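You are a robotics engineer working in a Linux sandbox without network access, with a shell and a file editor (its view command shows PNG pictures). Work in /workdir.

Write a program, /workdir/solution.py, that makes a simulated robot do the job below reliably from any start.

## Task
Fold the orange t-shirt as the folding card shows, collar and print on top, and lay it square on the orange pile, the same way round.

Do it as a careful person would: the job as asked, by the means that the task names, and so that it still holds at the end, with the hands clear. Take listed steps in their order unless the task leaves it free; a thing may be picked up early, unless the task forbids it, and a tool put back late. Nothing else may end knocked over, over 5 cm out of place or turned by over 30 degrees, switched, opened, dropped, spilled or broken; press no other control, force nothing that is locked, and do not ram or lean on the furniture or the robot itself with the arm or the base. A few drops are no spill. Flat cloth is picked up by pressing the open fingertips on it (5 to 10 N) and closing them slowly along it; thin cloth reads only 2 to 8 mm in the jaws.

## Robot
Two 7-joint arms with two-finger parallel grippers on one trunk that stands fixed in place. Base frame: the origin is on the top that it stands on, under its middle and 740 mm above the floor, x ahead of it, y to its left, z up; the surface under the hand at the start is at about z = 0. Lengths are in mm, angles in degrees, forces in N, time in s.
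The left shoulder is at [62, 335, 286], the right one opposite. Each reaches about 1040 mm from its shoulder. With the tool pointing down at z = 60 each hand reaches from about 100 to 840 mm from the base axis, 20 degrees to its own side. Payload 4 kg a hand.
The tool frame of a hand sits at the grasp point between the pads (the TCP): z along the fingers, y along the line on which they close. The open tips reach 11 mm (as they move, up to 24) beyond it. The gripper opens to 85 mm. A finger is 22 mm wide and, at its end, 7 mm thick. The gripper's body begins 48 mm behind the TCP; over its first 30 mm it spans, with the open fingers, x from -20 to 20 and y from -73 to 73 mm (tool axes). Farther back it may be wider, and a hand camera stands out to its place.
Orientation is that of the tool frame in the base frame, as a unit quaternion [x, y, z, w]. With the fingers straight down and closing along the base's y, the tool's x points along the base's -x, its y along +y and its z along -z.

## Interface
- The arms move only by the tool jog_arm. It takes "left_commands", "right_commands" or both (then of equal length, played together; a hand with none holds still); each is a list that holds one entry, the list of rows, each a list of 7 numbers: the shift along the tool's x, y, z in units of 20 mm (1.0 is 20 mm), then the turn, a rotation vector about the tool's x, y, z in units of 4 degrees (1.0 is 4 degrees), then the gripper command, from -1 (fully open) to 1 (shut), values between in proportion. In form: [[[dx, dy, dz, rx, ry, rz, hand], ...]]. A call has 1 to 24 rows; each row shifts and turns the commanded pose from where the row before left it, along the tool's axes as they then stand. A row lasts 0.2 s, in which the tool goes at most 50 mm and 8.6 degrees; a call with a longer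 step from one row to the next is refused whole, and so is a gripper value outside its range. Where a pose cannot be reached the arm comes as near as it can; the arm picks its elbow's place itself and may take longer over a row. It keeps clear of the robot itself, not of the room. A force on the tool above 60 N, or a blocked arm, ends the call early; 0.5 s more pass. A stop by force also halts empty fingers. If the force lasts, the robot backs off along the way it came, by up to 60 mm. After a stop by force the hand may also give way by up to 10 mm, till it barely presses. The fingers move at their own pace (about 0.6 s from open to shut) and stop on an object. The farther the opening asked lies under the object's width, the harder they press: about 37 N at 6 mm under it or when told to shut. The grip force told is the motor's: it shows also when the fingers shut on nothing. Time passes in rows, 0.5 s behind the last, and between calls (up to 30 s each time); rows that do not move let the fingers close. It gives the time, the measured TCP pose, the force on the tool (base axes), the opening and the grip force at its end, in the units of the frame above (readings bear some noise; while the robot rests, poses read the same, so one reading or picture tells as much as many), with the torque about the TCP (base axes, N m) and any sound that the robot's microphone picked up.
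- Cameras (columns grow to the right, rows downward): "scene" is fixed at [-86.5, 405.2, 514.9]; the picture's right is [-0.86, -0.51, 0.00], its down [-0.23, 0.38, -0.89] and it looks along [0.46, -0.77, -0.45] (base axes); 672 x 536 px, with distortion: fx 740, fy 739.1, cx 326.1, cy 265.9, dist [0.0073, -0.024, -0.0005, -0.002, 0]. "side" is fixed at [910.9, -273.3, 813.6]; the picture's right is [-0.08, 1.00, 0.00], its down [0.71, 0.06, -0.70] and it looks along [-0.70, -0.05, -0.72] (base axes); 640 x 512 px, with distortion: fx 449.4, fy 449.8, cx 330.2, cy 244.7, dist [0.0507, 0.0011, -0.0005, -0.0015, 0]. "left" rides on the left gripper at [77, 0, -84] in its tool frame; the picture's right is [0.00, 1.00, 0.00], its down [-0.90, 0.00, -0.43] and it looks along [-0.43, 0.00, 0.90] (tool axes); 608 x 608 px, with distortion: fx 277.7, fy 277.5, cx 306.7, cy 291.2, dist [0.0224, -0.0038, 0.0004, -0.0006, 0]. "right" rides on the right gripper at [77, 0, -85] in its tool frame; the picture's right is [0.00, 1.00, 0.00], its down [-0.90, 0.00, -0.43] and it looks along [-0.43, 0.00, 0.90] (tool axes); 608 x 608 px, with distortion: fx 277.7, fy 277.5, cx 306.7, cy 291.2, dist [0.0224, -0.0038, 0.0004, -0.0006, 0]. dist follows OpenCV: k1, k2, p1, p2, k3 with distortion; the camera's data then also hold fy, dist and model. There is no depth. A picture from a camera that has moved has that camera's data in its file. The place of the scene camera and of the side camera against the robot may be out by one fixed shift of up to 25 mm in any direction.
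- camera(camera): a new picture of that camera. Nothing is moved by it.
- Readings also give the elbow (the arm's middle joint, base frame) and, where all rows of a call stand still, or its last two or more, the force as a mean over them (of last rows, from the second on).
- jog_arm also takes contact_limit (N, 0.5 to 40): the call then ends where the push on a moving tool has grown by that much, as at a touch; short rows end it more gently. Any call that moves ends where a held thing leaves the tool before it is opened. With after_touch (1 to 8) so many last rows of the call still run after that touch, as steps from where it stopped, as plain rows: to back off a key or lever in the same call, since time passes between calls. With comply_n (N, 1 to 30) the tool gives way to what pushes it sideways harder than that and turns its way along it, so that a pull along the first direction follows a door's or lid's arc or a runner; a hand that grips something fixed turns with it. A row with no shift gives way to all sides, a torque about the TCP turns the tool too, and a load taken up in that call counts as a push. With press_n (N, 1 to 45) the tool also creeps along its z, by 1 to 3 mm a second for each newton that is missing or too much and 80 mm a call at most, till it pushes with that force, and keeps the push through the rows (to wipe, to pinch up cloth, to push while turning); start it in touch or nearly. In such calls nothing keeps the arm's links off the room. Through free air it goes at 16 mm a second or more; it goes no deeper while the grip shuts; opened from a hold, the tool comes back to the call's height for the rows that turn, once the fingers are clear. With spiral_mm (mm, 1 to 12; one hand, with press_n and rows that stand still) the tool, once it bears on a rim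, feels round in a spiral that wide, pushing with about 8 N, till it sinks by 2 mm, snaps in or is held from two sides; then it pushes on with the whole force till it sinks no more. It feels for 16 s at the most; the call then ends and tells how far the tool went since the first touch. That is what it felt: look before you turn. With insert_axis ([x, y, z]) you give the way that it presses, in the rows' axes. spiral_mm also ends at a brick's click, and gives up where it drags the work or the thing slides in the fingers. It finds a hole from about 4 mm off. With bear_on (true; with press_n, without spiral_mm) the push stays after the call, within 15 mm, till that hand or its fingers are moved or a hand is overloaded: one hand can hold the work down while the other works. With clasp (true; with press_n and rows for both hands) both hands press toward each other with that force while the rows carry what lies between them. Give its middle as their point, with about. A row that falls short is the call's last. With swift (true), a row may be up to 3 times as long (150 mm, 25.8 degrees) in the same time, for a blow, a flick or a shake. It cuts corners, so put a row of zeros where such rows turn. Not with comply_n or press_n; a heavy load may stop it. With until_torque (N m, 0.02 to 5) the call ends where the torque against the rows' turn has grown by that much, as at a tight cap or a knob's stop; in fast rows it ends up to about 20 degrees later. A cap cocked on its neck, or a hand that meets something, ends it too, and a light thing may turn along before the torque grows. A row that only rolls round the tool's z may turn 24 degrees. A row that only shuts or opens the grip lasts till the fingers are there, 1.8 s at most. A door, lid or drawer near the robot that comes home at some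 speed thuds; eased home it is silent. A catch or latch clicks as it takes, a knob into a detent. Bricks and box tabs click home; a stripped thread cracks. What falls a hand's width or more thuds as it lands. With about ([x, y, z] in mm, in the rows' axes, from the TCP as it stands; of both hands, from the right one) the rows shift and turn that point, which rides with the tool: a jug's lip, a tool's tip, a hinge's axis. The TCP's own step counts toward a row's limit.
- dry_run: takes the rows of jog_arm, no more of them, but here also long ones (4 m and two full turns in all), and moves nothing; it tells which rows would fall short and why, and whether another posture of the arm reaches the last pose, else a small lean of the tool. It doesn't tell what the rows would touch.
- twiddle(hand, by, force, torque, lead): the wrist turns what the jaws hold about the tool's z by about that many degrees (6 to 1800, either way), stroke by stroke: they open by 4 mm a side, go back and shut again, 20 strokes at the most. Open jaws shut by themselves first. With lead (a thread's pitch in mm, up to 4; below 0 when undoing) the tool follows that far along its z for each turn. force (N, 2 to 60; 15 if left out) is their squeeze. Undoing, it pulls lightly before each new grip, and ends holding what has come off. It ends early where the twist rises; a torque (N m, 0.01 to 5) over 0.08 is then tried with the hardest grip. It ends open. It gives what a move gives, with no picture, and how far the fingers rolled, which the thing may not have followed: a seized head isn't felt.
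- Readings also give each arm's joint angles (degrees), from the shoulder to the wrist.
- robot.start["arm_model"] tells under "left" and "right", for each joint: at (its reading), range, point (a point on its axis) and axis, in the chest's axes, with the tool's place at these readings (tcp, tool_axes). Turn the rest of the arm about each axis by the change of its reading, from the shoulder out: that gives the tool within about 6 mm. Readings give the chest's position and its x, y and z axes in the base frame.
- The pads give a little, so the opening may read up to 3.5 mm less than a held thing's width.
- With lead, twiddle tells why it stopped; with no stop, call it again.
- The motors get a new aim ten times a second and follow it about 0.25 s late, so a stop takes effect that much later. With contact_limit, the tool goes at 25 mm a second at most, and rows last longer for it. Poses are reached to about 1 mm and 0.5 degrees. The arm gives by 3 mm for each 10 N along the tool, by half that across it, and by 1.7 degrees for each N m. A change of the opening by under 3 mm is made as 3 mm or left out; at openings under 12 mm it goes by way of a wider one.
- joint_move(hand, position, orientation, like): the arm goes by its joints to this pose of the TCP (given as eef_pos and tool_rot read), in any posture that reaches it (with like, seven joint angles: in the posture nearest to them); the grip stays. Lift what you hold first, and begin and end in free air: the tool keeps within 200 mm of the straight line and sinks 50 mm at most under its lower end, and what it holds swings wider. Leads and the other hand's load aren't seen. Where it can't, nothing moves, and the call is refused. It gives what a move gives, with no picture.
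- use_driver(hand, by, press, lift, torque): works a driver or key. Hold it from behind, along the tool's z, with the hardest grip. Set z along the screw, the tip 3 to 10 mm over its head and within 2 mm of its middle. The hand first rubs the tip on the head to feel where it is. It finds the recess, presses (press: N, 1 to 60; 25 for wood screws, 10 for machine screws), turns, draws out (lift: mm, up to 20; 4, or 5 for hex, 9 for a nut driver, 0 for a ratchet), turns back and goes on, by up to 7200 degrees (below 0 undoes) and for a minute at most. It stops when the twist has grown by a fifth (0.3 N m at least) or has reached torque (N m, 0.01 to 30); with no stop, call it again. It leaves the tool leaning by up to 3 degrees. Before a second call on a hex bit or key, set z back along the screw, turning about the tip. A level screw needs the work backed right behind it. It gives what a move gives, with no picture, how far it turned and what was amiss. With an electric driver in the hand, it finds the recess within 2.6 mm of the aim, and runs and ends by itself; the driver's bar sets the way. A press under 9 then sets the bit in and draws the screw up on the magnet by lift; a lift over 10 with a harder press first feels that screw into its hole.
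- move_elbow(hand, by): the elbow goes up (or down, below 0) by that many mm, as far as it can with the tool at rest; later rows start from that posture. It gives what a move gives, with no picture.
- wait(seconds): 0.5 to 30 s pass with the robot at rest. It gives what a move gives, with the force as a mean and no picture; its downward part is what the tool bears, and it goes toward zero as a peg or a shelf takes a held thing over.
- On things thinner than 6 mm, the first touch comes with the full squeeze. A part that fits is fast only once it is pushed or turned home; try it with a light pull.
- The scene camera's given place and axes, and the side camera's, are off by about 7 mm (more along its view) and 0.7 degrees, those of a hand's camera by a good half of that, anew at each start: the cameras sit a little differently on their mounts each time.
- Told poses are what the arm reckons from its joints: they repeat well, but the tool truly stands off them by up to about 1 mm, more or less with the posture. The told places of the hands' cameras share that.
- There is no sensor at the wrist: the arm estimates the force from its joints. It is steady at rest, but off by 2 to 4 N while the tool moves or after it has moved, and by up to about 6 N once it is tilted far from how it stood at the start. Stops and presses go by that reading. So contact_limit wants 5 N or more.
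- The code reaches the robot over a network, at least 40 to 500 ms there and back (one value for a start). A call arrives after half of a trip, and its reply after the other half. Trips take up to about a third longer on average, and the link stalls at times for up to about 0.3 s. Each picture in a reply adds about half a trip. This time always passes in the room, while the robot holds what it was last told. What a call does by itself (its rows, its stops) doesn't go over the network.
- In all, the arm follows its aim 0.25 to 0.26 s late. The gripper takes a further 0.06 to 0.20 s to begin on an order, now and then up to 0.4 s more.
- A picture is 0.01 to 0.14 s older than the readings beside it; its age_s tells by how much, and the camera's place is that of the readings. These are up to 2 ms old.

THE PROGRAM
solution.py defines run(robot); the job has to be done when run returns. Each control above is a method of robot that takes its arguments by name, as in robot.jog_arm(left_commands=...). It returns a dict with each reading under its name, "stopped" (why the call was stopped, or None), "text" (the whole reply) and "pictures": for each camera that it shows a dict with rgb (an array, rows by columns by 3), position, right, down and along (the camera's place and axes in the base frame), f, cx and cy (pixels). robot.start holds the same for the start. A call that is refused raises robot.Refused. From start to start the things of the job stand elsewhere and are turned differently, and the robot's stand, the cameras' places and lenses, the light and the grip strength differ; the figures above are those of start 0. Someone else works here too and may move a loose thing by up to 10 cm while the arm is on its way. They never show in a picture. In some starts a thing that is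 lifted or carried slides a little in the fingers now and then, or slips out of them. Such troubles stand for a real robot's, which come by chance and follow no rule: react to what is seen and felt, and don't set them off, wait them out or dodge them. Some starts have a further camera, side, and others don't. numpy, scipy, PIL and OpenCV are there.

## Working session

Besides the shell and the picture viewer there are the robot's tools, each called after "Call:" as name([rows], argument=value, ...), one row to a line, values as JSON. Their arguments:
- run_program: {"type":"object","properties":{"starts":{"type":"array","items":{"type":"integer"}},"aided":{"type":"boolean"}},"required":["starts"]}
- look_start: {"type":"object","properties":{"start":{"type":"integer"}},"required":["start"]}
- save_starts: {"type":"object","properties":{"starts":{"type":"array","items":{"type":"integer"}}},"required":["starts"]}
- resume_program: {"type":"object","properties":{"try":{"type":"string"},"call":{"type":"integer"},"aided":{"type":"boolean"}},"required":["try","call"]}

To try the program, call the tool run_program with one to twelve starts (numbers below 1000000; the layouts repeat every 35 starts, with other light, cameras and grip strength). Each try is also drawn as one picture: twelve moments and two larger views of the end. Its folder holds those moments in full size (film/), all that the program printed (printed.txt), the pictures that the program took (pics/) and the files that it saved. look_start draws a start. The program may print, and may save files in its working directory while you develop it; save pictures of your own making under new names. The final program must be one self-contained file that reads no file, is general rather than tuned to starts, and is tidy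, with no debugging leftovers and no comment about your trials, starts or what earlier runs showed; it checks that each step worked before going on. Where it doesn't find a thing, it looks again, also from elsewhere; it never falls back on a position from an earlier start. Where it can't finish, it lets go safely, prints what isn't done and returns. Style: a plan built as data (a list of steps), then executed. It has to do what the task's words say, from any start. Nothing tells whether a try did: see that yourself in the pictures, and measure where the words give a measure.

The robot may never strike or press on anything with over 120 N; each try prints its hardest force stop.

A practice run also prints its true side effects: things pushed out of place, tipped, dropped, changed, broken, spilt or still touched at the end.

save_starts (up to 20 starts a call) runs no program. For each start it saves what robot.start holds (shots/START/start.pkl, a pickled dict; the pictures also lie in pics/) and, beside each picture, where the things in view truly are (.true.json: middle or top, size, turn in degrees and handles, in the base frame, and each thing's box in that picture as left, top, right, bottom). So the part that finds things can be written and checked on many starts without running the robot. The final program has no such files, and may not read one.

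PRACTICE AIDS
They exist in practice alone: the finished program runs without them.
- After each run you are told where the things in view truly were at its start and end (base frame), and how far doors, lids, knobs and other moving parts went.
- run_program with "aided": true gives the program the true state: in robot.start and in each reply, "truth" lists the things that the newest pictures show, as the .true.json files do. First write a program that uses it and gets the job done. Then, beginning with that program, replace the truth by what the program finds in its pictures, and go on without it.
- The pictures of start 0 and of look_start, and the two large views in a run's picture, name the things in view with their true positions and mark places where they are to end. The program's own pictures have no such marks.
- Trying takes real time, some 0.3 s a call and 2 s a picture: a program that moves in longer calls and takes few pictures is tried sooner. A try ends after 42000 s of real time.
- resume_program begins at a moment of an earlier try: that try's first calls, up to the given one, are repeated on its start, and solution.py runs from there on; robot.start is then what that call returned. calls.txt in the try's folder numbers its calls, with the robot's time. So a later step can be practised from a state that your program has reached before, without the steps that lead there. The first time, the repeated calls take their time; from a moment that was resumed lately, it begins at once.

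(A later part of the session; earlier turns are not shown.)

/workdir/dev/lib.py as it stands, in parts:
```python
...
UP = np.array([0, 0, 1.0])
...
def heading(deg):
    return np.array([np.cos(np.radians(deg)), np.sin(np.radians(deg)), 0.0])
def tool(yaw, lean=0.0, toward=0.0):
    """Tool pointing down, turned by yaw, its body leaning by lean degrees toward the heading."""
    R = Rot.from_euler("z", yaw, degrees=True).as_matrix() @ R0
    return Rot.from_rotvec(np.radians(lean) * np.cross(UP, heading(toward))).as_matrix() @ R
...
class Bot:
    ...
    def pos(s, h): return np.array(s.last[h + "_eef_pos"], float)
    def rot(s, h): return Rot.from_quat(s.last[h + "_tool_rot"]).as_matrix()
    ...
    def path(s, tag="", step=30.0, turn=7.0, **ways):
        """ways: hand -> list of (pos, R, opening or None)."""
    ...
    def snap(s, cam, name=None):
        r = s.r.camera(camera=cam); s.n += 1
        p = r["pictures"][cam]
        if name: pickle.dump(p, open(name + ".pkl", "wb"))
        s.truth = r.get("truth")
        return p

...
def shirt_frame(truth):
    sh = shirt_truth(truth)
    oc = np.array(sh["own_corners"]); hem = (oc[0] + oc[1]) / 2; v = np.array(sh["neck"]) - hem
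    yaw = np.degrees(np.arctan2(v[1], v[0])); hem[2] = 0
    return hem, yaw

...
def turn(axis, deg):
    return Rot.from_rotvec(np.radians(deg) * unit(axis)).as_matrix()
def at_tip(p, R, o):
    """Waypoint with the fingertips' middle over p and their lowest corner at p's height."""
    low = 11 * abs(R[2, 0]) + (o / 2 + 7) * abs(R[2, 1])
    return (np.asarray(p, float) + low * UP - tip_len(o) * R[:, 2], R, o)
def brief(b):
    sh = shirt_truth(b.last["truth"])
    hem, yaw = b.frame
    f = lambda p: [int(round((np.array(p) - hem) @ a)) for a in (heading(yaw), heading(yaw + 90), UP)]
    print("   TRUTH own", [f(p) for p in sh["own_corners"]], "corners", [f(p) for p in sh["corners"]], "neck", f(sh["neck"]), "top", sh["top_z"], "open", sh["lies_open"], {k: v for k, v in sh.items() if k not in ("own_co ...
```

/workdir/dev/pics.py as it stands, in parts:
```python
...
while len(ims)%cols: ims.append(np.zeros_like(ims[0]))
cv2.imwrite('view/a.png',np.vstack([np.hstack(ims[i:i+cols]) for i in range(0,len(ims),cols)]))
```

Call:
run_program(starts=[9,44,79,114], aided=true)

```text
start 9: the program ran to its end; ended at 15 s after 12 calls; force stops 0; side effects: none; picture: runs/007_start9/film.png
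truly, at the start (base frame, mm): orange t-shirt middle [432.0, 35.0, 2.0], its own corners (two of the hem, then the upper outer ends) [[193.0, -121.0, 2.0], [209.0, 212.0, 2.0], [559.0, 281.0, 3.0], [535.0, -223.0, 3.0]], the middle of its top edge [635.0, 25.0, 2.0], 100% lying open; folded orange t-shirt middle [295.0, -418.0, 52.0], turned -102.0 degrees; folded orange t-shirt middle [300.0, -421.0, 31.0], turned -101.0 degrees; tissue carton middle [680.0, 470.0, 40.0], turned -95.0 degrees; folded orange t-shirt middle [293.0, -424.0, 10.0], turned -104.0 degrees
truly, at the end (base frame, mm): orange t-shirt middle [435.0, 67.0, 4.0], its own corners (two of the hem, then the upper outer ends) [[200.0, -23.0, 7.0], [209.0, 210.0, 2.0], [558.0, 282.0, 2.0], [540.0, 88.0, 17.0]], the middle of its top edge [634.0, 27.0, 2.0], 80% lying open; tissue carton middle [680.0, 470.0, 40.0], turned -95.0 degrees
wall 1798871372.0423298
{'bite': 20, 'lean': 0, 'sweep': True, 'pitch': 0}
[1] jog_arm over (26.5s) t=4.0 stop=None | l [ 212.2 -114.6   32.4] F[-0.4  1.1 -0.7] o30.4 g0.1 j[ 43  53 -46 100  49  50  71] | r [ 510.3 -216.    29.9] F[0.6 1.1 0.5] o40.5 g0.1 j[ -5  47 -29 102  33  40 134]
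[2] jog_arm close (44.2s) t=5.7 stop=None | l [ 213.  -100.4   26.3] F[ 0.5 -0.2  0.9] o0.0 g21.2 j[ 42  52 -45 103  50  47  69] | r [ 512.5 -195.8   26.1] F[0.6 0.1 6.7] o2.4 g6.1 j[ -2  48 -29 100  33  41 132]
   TRUTH own [[0, -163, 2], [0, 167, 2], [346, 252, 2], [346, -227, 3]] corners [[346, 252, 2], [0, 167, 2], [0, -163, 2], [361, -215, 10]] neck [434, -1, 2] top 12.0 open 1.0 {'centre': [432.0, 35.0, 2.0]}
[5] jog_arm fold (80.0s) t=9.2 stop=None | l [217.4  13.3  35.3] F[-0.2 -0.2 -0.2] o0.0 g20.4 j[ 32  44 -45 123  54  37  67] | r [523.6  80.   32.3] F[0.5 1.4 1.3] o2.4 g5.9 j[ 28  62 -30  64  30  62 118]
   TRUTH own [[2, -68, 7], [0, 165, 2], [345, 253, 2], [337, 42, 16]] corners [[424, -85, 10], [345, 253, 2], [0, 165, 2], [7, -103, 12]] neck [433, 2, 2] top 24.0 open 0.79 {'centre': [435.0, 67.0, 4.0]}
[8] jog_arm release (25.3s) t=11.4 stop=None | l [219.6  75.2 105.1] F[0.  0.3 0. ] o24.8 g0.1 j[ 15  32 -58 128  42  42  80] | r [527.4 141.5 103.3] F[0.4 1.  1. ] o25.2 g0.0 j[ 35  63 -31  45  28  77 120]
   TRUTH own [[2, -68, 7], [0, 165, 2], [345, 253, 2], [337, 58, 17]] corners [[425, -86, 10], [345, 253, 2], [0, 165, 2], [7, -104, 12]] neck [433, 2, 2] top 24.0 open 0.8 {'centre': [435.0, 67.0, 4.0]}
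[11] jog_arm look (2.8s) t=15.0 stop=None | l [515.4 329.5 300.3] F[-0.9  0.2  1.3] o84.8 g0.0 j[-40  40 -76  81  38  88 150] | r [399.9  34.9 299.2] F[0.7 1.8 1.6] o85.3 g0.1 j[ 25  32 -39  72  19  82 115]
   TRUTH own [[2, -68, 7], [0, 165, 2], [345, 253, 2], [337, 58, 17]] corners [[425, -86, 10], [345, 253, 2], [0, 165, 2], [7, -104, 12]] neck [433, 2, 2] top 24.0 open 0.8 {'centre': [435.0, 67.0, 4.0]}
wall 1798871572.1560774

start 44: the program ran to its end; ended at 19 s after 12 calls; force stops 0; side effects: none; picture: runs/007_start44/film.png
truly, at the start (base frame, mm): orange t-shirt middle [432.0, 35.0, 2.0], its own corners (two of the hem, then the upper outer ends) [[193.0, -121.0, 2.0], [209.0, 212.0, 2.0], [559.0, 281.0, 3.0], [535.0, -223.0, 3.0]], the middle of its top edge [635.0, 25.0, 2.0], 100% lying open; tissue carton middle [680.0, 470.0, 40.0], turned -95.0 degrees; folded orange t-shirt middle [295.0, -418.0, 52.0], turned -102.0 degrees; folded orange t-shirt middle [300.0, -421.0, 31.0], turned -101.0 degrees; folded orange t-shirt middle [293.0, -424.0, 10.0], turned -104.0 degrees
truly, at the end (base frame, mm): orange t-shirt middle [431.0, 34.0, 2.0], its own corners (two of the hem, then the upper outer ends) [[193.0, -122.0, 2.0], [207.0, 210.0, 2.0], [557.0, 280.0, 2.0], [532.0, -216.0, 1.0]], the middle of its top edge [633.0, 25.0, 2.0], 100% lying open; tissue carton middle [680.0, 470.0, 40.0], turned -95.0 degrees
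wall 1798871373.8738534
{'bite': 11, 'lean': 35, 'sweep': True, 'pitch': 15}
[1] jog_arm over (17.8s) t=3.6 stop=None | l [ 217.  -119.8   32.9] F[ 0.4 -0.1  0.4] o21.1 g0.1 j[ 34  60 -51  91  36  55  89] | r [ 511.2 -219.5   31.4] F[-0.2  0.2  0.1] o31.2 g0.1 j[ -6  47 -31 101  35  42 134]
[2] jog_arm close (47.7s) t=5.4 stop=None | l [ 215.9 -110.8   27.1] F[ 0.4 -1.9  4.1] o0.0 g14.7 j[ 34  60 -51  94  37  53  89] | r [ 513.2 -204.8   26. ] F[-0.7 -1.5  7.3] o0.0 g20.0 j[ -4  48 -30 101  35  41 132]
   TRUTH own [[0, -166, 2], [-2, 165, 2], [345, 251, 2], [348, -237, 1]] corners [[345, 251, 2], [-2, 165, 2], [0, -166, 2], [348, -237, 1]] neck [432, 0, 2] top 11.0 open 1.0 {'centre': [431.0, 34.0, 2.0]}
[5] jog_arm fold (31.2s) t=9.8 stop=None | l [223.9  29.7  47.6] F[-0.6  0.5  0.7] o0.0 g15.2 j[ -6  54 -54 134  52   9 103] | r [522.8  80.9  70.7] F[-1.2  0.4  0.8] o0.0 g19.9 j[ 50  86 -38   2  56 116 131]
   TRUTH own [[0, -168, 2], [-2, 165, 2], [345, 251, 2], [343, -246, 1]] corners [[345, 251, 2], [-2, 165, 2], [0, -168, 2], [343, -246, 1]] neck [432, 0, 2] top 8.0 open 1.0 {'centre': [431.0, 34.0, 2.0]}
[8] jog_arm release (4.8s) t=15.1 stop=None | l [225.1  61.4  53.4] F[ 2.7 -0.4 -1.3] o24.9 g0.0 j[-14  55 -57 136  52  12 106] | r [523.1  91.7  73.7] F[-1.8 -0.5  0.2] o24.9 g0.0 j[ 50  86 -52   1  71 115 131]
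   TRUTH own [[0, -168, 2], [-2, 165, 2], [345, 251, 2], [343, -246, 1]] corners [[345, 251, 2], [-2, 165, 2], [0, -168, 2], [343, -246, 1]] neck [432, 0, 2] top 8.0 open 1.0 {'centre': [431.0, 34.0, 2.0]}
[11] jog_arm look (3.3s) t=19.0 stop=None | l [513.7 332.5 299.8] F[ 1.1 -0.5 -1.2] o85.1 g0.0 j[-41  41 -79  81  40  90 148] | r [400.5  36.  301.1] F[ 0.8 -0.7 -0.2] o85.1 g0.1 j[ 13  47 -79  71  46  95  96]
   TRUTH own [[0, -168, 2], [-2, 165, 2], [345, 251, 2], [343, -246, 1]] corners [[345, 251, 2], [-2, 165, 2], [0, -168, 2], [343, -246, 1]] neck [432, 0, 2] top 8.0 open 1.0 {'centre': [431.0, 34.0, 2.0]}
wall 1798871504.6913316

start 79: the program ran to its end; ended at 16 s after 12 calls; force stops 0; side effects: none; picture: runs/007_start79/film.png
truly, at the start (base frame, mm): orange t-shirt middle [432.0, 35.0, 2.0], its own corners (two of the hem, then the upper outer ends) [[193.0, -121.0, 2.0], [209.0, 212.0, 2.0], [559.0, 281.0, 3.0], [535.0, -223.0, 3.0]], the middle of its top edge [635.0, 25.0, 2.0], 100% lying open; folded orange t-shirt middle [295.0, -418.0, 52.0], turned -102.0 degrees; folded orange t-shirt middle [300.0, -421.0, 31.0], turned -101.0 degrees; folded orange t-shirt middle [293.0, -424.0, 10.0], turned -104.0 degrees; tissue carton middle [680.0, 470.0, 40.0], turned -95.0 degrees; folding card middle [596.0, -557.0, 133.0], turned -92.0 degrees
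truly, at the end (base frame, mm): orange t-shirt middle [432.0, 61.0, 4.0], its own corners (two of the hem, then the upper outer ends) [[195.0, -37.0, 9.0], [208.0, 210.0, 2.0], [558.0, 281.0, 2.0], [525.0, 77.0, 14.0]], the middle of its top edge [633.0, 24.0, 2.0], 82% lying open; tissue carton middle [680.0, 470.0, 40.0], turned -95.0 degrees
wall 1798871374.025623
{'bite': 20, 'lean': 40, 'sweep': False, 'pitch': 15}
[1] jog_arm over (13.7s) t=3.3 stop=None | l [ 217.4 -116.2   33. ] F[-2.   0.6 -0.4] o30.4 g0.2 j[ 43  52 -33  92  16  49 105] | r [ 510.9 -215.    29.8] F[ 2.  -1.2  1.3] o40.0 g0.1 j[-13  52 -44 101  48  48 123]
[2] jog_arm close (50.0s) t=5.2 stop=None | l [ 216.4 -101.9   27.3] F[-1.7  0.9  9.9] o0.0 g32.8 j[ 42  52 -33  96  17  46 105] | r [ 512.4 -195.5   26.1] F[-1.  -2.9  4.9] o2.0 g7.5 j[-10  53 -44 100  48  48 121]
   TRUTH own [[4, -163, 6], [-1, 166, 2], [345, 252, 2], [348, -229, 1]] corners [[345, 252, 2], [-1, 166, 2], [4, -163, 6], [348, -229, 1]] neck [434, -1, 2] top 13.0 open 1.0 {'centre': [432.0, 35.0, 2.0]}
[5] jog_arm fold (86.2s) t=9.3 stop=None | l [223.5  22.6  43.6] F[-4.4  0.8  1.4] o0.0 g32.9 j[ -6  55 -49 136  25   2 134] | r [523.   68.5  75.1] F[ 1.3 -1.9  0.6] o2.0 g7.0 j[ 49  85 -29   3  50 117 132]
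   TRUTH own [[-2, -83, 8], [-1, 165, 2], [345, 252, 2], [336, 17, 59]] corners [[424, -89, 10], [345, 252, 2], [-1, 165, 2], [4, -116, 12]] neck [433, -1, 2] top 60.0 open 0.82 {'centre': [432.0, 61.0, 7.0]}
[8] jog_arm release (22.5s) t=11.4 stop=None | l [229.6  48.5  59.1] F[-4.3 -1.4  1.8] o20.0 g0.1 j[-13  54 -54 136  26   7 135] | r [522.   71.3  80.2] F[ 1.1 -0.4  0.7] o20.0 g0.1 j[ 50  86 -29   1  50 118 133]
   TRUTH own [[-2, -83, 9], [-1, 165, 2], [345, 252, 2], [322, 47, 14]] corners [[424, -90, 9], [345, 252, 2], [-1, 165, 2], [4, -117, 11]] neck [433, -1, 2] top 26.0 open 0.82 {'centre': [432.0, 61.0, 4.0]}
[11] jog_arm look (3.1s) t=15.7 stop=None | l [515.1 332.5 298.5] F[-3.6  0.7  1.1] o84.7 g0.0 j[-37  34 -64  81  30  84 157] | r [400.3  35.2 300.7] F[ 1.   0.3 -1.2] o84.7 g0.0 j[ 20  35 -52  72  27  85 109]
   TRUTH own [[-2, -83, 9], [-1, 165, 2], [345, 252, 2], [322, 47, 14]] corners [[424, -90, 9], [345, 252, 2], [-1, 165, 2], [4, -117, 11]] neck [433, -1, 2] top 26.0 open 0.82 {'centre': [432.0, 61.0, 4.0]}
wall 1798871588.452234

start 114: the program ran to its end; ended at 18 s after 12 calls; force stops 0; side effects: none; picture: runs/007_start114/film.png
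truly, at the start (base frame, mm): orange t-shirt middle [432.0, 35.0, 2.0], its own corners (two of the hem, then the upper outer ends) [[193.0, -121.0, 2.0], [209.0, 212.0, 2.0], [559.0, 281.0, 3.0], [535.0, -223.0, 3.0]], the middle of its top edge [635.0, 25.0, 2.0], 100% lying open; folded orange t-shirt middle [295.0, -418.0, 52.0], turned -102.0 degrees; folded orange t-shirt middle [300.0, -421.0, 31.0], turned -101.0 degrees; folded orange t-shirt middle [293.0, -424.0, 10.0], turned -104.0 degrees
truly, at the end (base frame, mm): orange t-shirt middle [431.0, 62.0, 4.0], its own corners (two of the hem, then the upper outer ends) [[200.0, -58.0, 6.0], [204.0, 205.0, 2.0], [553.0, 280.0, 2.0], [528.0, 85.0, 11.0]], the middle of its top edge [631.0, 26.0, 2.0], 81% lying open; tissue carton middle [680.0, 470.0, 40.0], turned -95.0 degrees
wall 1798871372.2349627
{'bite': 11, 'lean': 0, 'sweep': True, 'pitch': 0}
[1] jog_arm over (21.7s) t=3.1 stop=None | l [ 210.4 -120.    32.6] F[ 0.5 -1.3 -1.2] o21.2 g0.1 j[ 54  47 -28 100  31  42  85] | r [ 510.1 -219.7   31.2] F[ 1.1  0.6 -0.2] o31.6 g0.0 j[ -4  46 -27 102  31  40 137]
[2] jog_arm close (50.3s) t=5.1 stop=None | l [ 211.5 -110.7   26.1] F[ 1.8 -2.6  6.4] o0.0 g22.7 j[ 53  47 -27 102  32  39  84] | r [ 512.5 -203.9   26.1] F[ 2.7 -2.7  5.7] o1.6 g27.1 j[ -2  47 -27 101  31  39 135]
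   TRUTH own [[0, -167, 1], [-4, 161, 2], [342, 250, 2], [348, -233, 1]] corners [[342, 250, 2], [-4, 161, 2], [0, -167, 1], [356, -226, 7]] neck [433, -1, 2] top 11.0 open 1.0 {'centre': [430.0, 32.0, 2.0]}
[5] jog_arm fold (99.2s) t=9.5 stop=None | l [217.9  23.7  32.6] F[ 1.6 -0.1 -0.3] o0.0 g22.4 j[ 43  37 -26 124  36  26  84] | r [524.7  88.5  32.2] F[1.  0.4 2.1] o1.6 g27.5 j[ 30  62 -28  62  28  62 119]
   TRUTH own [[4, -103, 6], [-5, 159, 2], [341, 251, 2], [328, 51, 5]] corners [[426, -81, 3], [341, 251, 2], [-5, 159, 2], [7, -118, 15]] neck [430, 1, 2] top 25.0 open 0.81 {'centre': [431.0, 62.0, 4.0]}
[8] jog_arm release (22.1s) t=12.6 stop=None | l [220.5  85.9 102.7] F[ 2.1 -0.2 -3. ] o24.8 g0.0 j[ 27  24 -38 130  26  34  98] | r [527.6 150.2 103.1] F[0.5 0.2 0.5] o24.8 g0.1 j[ 37  64 -29  43  26  78 121]
   TRUTH own [[4, -103, 6], [-5, 159, 2], [341, 251, 2], [325, 55, 11]] corners [[426, -80, 2], [341, 251, 2], [-5, 159, 2], [8, -119, 14]] neck [430, 1, 2] top 24.0 open 0.81 {'centre': [431.0, 62.0, 4.0]}
[11] jog_arm look (3.2s) t=17.1 stop=None | l [515.4 328.5 301. ] F[ 2.   0.1 -0.5] o85.2 g0.2 j[-25  25 -39  81  16  79 169] | r [400.5  35.1 299.5] F[ 0.1 -0.2  0.3] o85.2 g0.0 j[ 26  31 -37  72  18  82 116]
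   TRUTH own [[4, -103, 6], [-5, 159, 2], [341, 251, 2], [325, 55, 11]] corners [[426, -80, 2], [341, 251, 2], [-5, 159, 2], [8, -119, 14]] neck [430, 1, 2] top 24.0 open 0.81 {'centre': [431.0, 62.0, 4.0]}
wall 1798871626.019099
```

```bash
cd /workdir; cat > dev/crop.py <<'E'
import sys, glob, cv2, numpy as np, os
# usage: crop.py cols zoom x0,y0,x1,y1 globs...
cols=int(sys.argv[1]); z=float(sys.argv[2]); x0,y0,x1,y1=map(int,sys.argv[3].split(','))
fs=[]
for p in sys.argv[4:]: fs+=sorted(f for f in glob.glob('runs/'+p+'.png') if not os.path.basename(f).startswith('000'))
ims=[]
for f in fs:
    im=cv2.imread(f)[y0:y1,x0:x1]; im=(255*(im/255.)**0.85).astype(np.uint8)
    im=cv2.resize(im,None,fx=z,fy=z,interpolation=cv2.INTER_AREA if z<1 else cv2.INTER_CUBIC)
    cv2.putText(im,f.split('/')[1].split('start')[1]+' '+os.path.basename(f)[:-4],(5,18),0,0.6,(0,255,0),2); ims.append(im)
while len(ims)%cols: ims.append(np.zeros_like(ims[0]))
cv2.imwrite('view/a.png',np.vstack([np.hstack(ims[i:i+cols]) for i in range(0,len(ims),cols)]))
E
ls runs/007_start9/pics | grep png; python3 dev/crop.py 7 0.9 150,150,460,450 '007_start9/pics/*_left' '007_start9/pics/*_right' '007_start79/pics/*_left' '007_start79/pics/*_right' '007_start114/pics/*_left' '007_start114/pics/*_right'
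```

```text
000_left.png
000_right.png
000_scene.png
000_side.png
004_left.png
005_right.png
007_left.png
008_right.png
011_left.png
012_right.png
014_right.png
```

View /workdir/view/a.png

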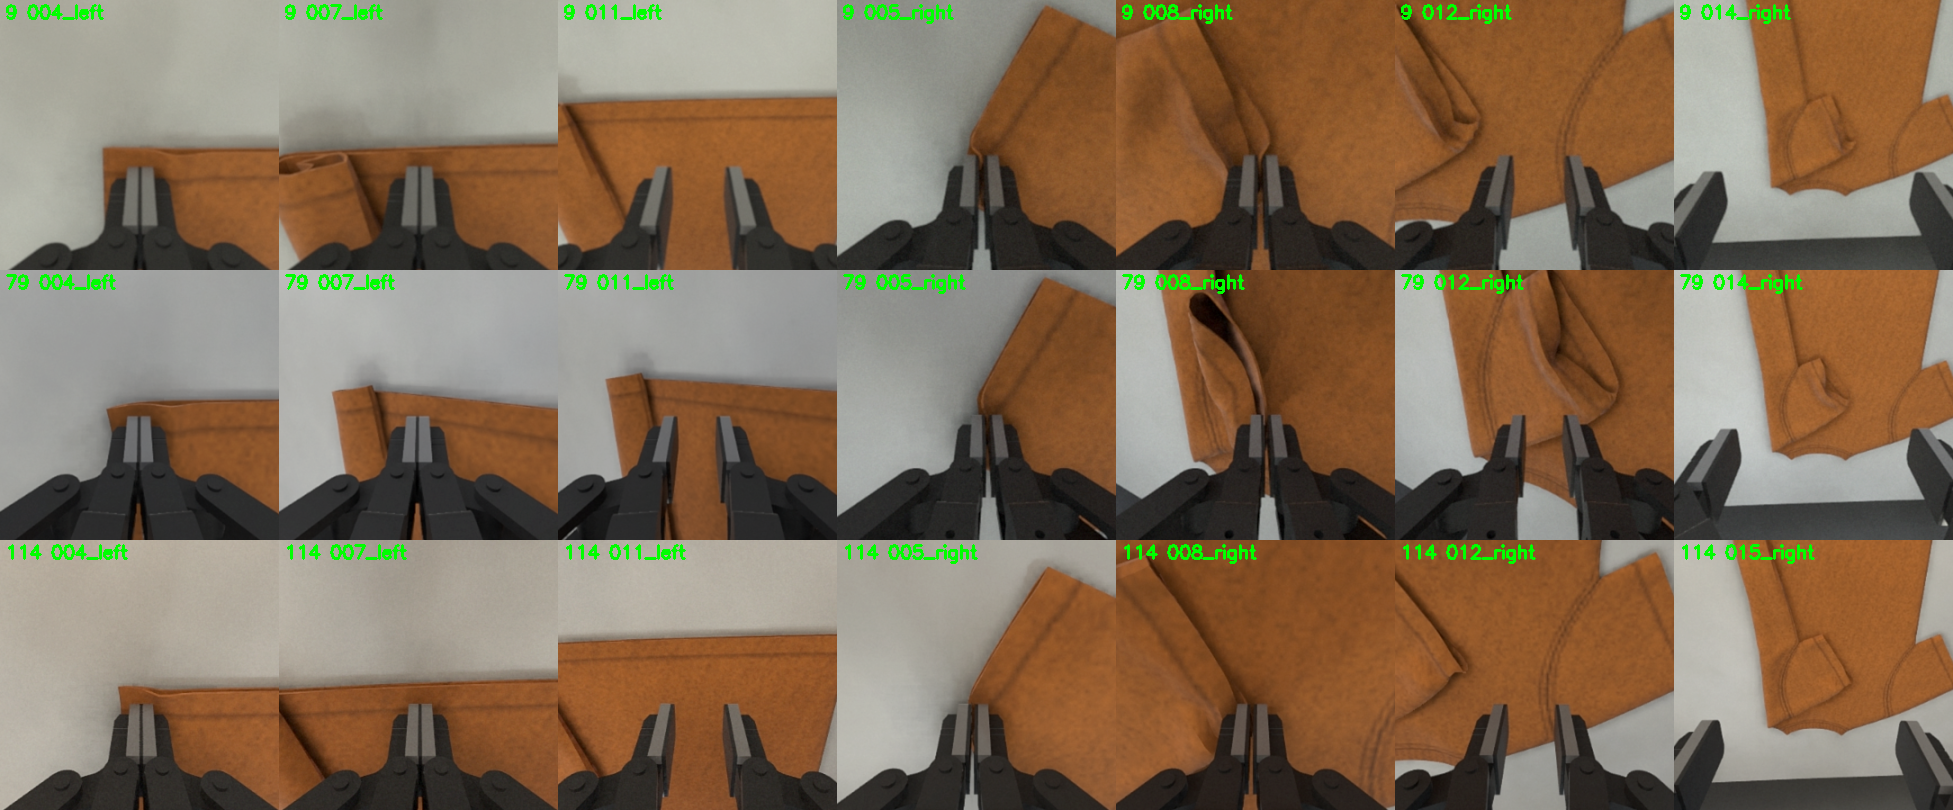

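Call:
save_starts(starts=[254,289,324,359,394])

```text
shots/254: start.pkl, pics/000_scene.true.json, pics/000_right.true.json, pics/000_left.true.json, pics/000_side.true.json
shots/289: start.pkl, pics/000_scene.true.json, pics/000_right.true.json, pics/000_left.true.json, pics/000_side.true.json
shots/324: start.pkl, pics/000_scene.true.json, pics/000_right.true.json, pics/000_left.true.json, pics/000_side.true.json
shots/359: start.pkl, pics/000_scene.true.json, pics/000_right.true.json, pics/000_left.true.json, pics/000_side.true.json
shots/394: start.pkl, pics/000_scene.true.json, pics/000_right.true.json, pics/000_left.true.json, pics/000_side.true.json
```

```bash
cd /workdir; cat > dev/mk.py <<'E'
import sys, pickle
# usage: mk.py exp.py starts...   -> solution.py with KEY: signature -> index
exp=sys.argv[1]; starts=list(map(int,sys.argv[2:]))
key={tuple(pickle.load(open(f'shots/{s}/start.pkl','rb'))['left_eef_pos']):i for i,s in enumerate(starts)}
open('solution.py','w').write(open('dev/lib.py').read()+f'\nKEY={key!r}\n'+open(exp).read())
E
cat > dev/e4.py <<'E'
VAR = [dict(bite=b, roll=r, n=n, gap=g) for b, r, n, g in [
  (28, 0, 6, 10), (20, 0, 6, 10), (28, 4, 6, 10), (20, 4, 6, 10), (14, 5, 4, 10), (10, 6, 4, 10),
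  (20, 8, 6, 10), (14, 10, 4, 10), (20, 4, 2, 10), (14, 3, 6, 25), (14, 0, 6, 25), (20, 6, 3, 5)]]
def run(robot):
    b = Bot(robot); t0 = time.time()
    V = VAR[KEY[tuple(robot.start["left_eef_pos"])]]; print(V)
    hem, yaw = b.frame = shirt_frame(robot.start["truth"])
    u, v = heading(yaw), heading(yaw + 90)
    P = lambda a, c, z: hem + a * u + c * v + z * UP
    side = -1; F = 90
    bite = V["bite"]; R = turn(u, -side * V["roll"]) @ tool(yaw)
    G = {"left": (18, 165 - bite, R, bite + V["gap"]), "right": (324, 250 - bite, R, bite + V["gap"] + 4)}
    def pinch(h, z, o):
        a, s, R, _ = G[h]
        return at_tip(P(a, side * (s + o / 2), z), R, o)
    b.path("over", step=45, **{h: [pinch(h, 80, G[h][3]), pinch(h, 30, G[h][3]), pinch(h, 1.0, G[h][3])] for h in G})
    n = V["n"]
    b.path("close", press_n=7, **{h: [(b.pos(h) - side * v * G[h][3] * f / 2, None, G[h][3] * (1 - f)) for f in (0, 0, *np.arange(1, n + 1) / n, 1)] for h in G})
    b.snap("left"); b.snap("right"); brief(b)
    ways = {h: [] for h in G}
    for t in np.linspace(0, np.pi, 11)[1:]:
        for h in G:
            a, s, R, _ = G[h]; L = s - F
            x, z = np.cos(t), np.sin(t); k = (abs(x) ** 1.5 + z ** 1.5) ** (1 / 1.5)
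            f = t / np.pi
            Q = turn(u, side * V["roll"] * f) @ R
            ways[h].append(at_tip(P(a, side * (F + L * x / k - 3 * f), 2 + 8 * f + 0.85 * L * z / k), Q, 0))
    b.path("fold", step=48, turn=8.5, **ways)
    b.snap("left"); b.snap("right"); brief(b)
    w = {}
    for h in G:
        p, R = b.pos(h), b.rot(h)
        q = p - side * v * 10 - 2 * UP
        w[h] = [(q, R, 20), (q, R, 20), (q - side * v * 20, R, 20), (q - side * v * 40, R, 20), (q - side * v * 50 + UP * 30, R, 20), (q - side * v * 50 + UP * 70, R, 20)]
    b.path("release", step=45, **w)
    b.path("look", step=48, left=[(P(150, 150, 250), tool(yaw), 85), (P(300, 300, 300), tool(yaw), 85)], right=[(P(300, -50, 250), tool(yaw), 85), (P(190, 0, 280), tool(yaw), 85)])
    b.snap("right", "top"); brief(b); print("wall", time.time() - t0)
E
python3 dev/mk.py dev/e4.py 9 44 79 114 149 184 219 254 289 324 359 394
```

```text
(no output)
```

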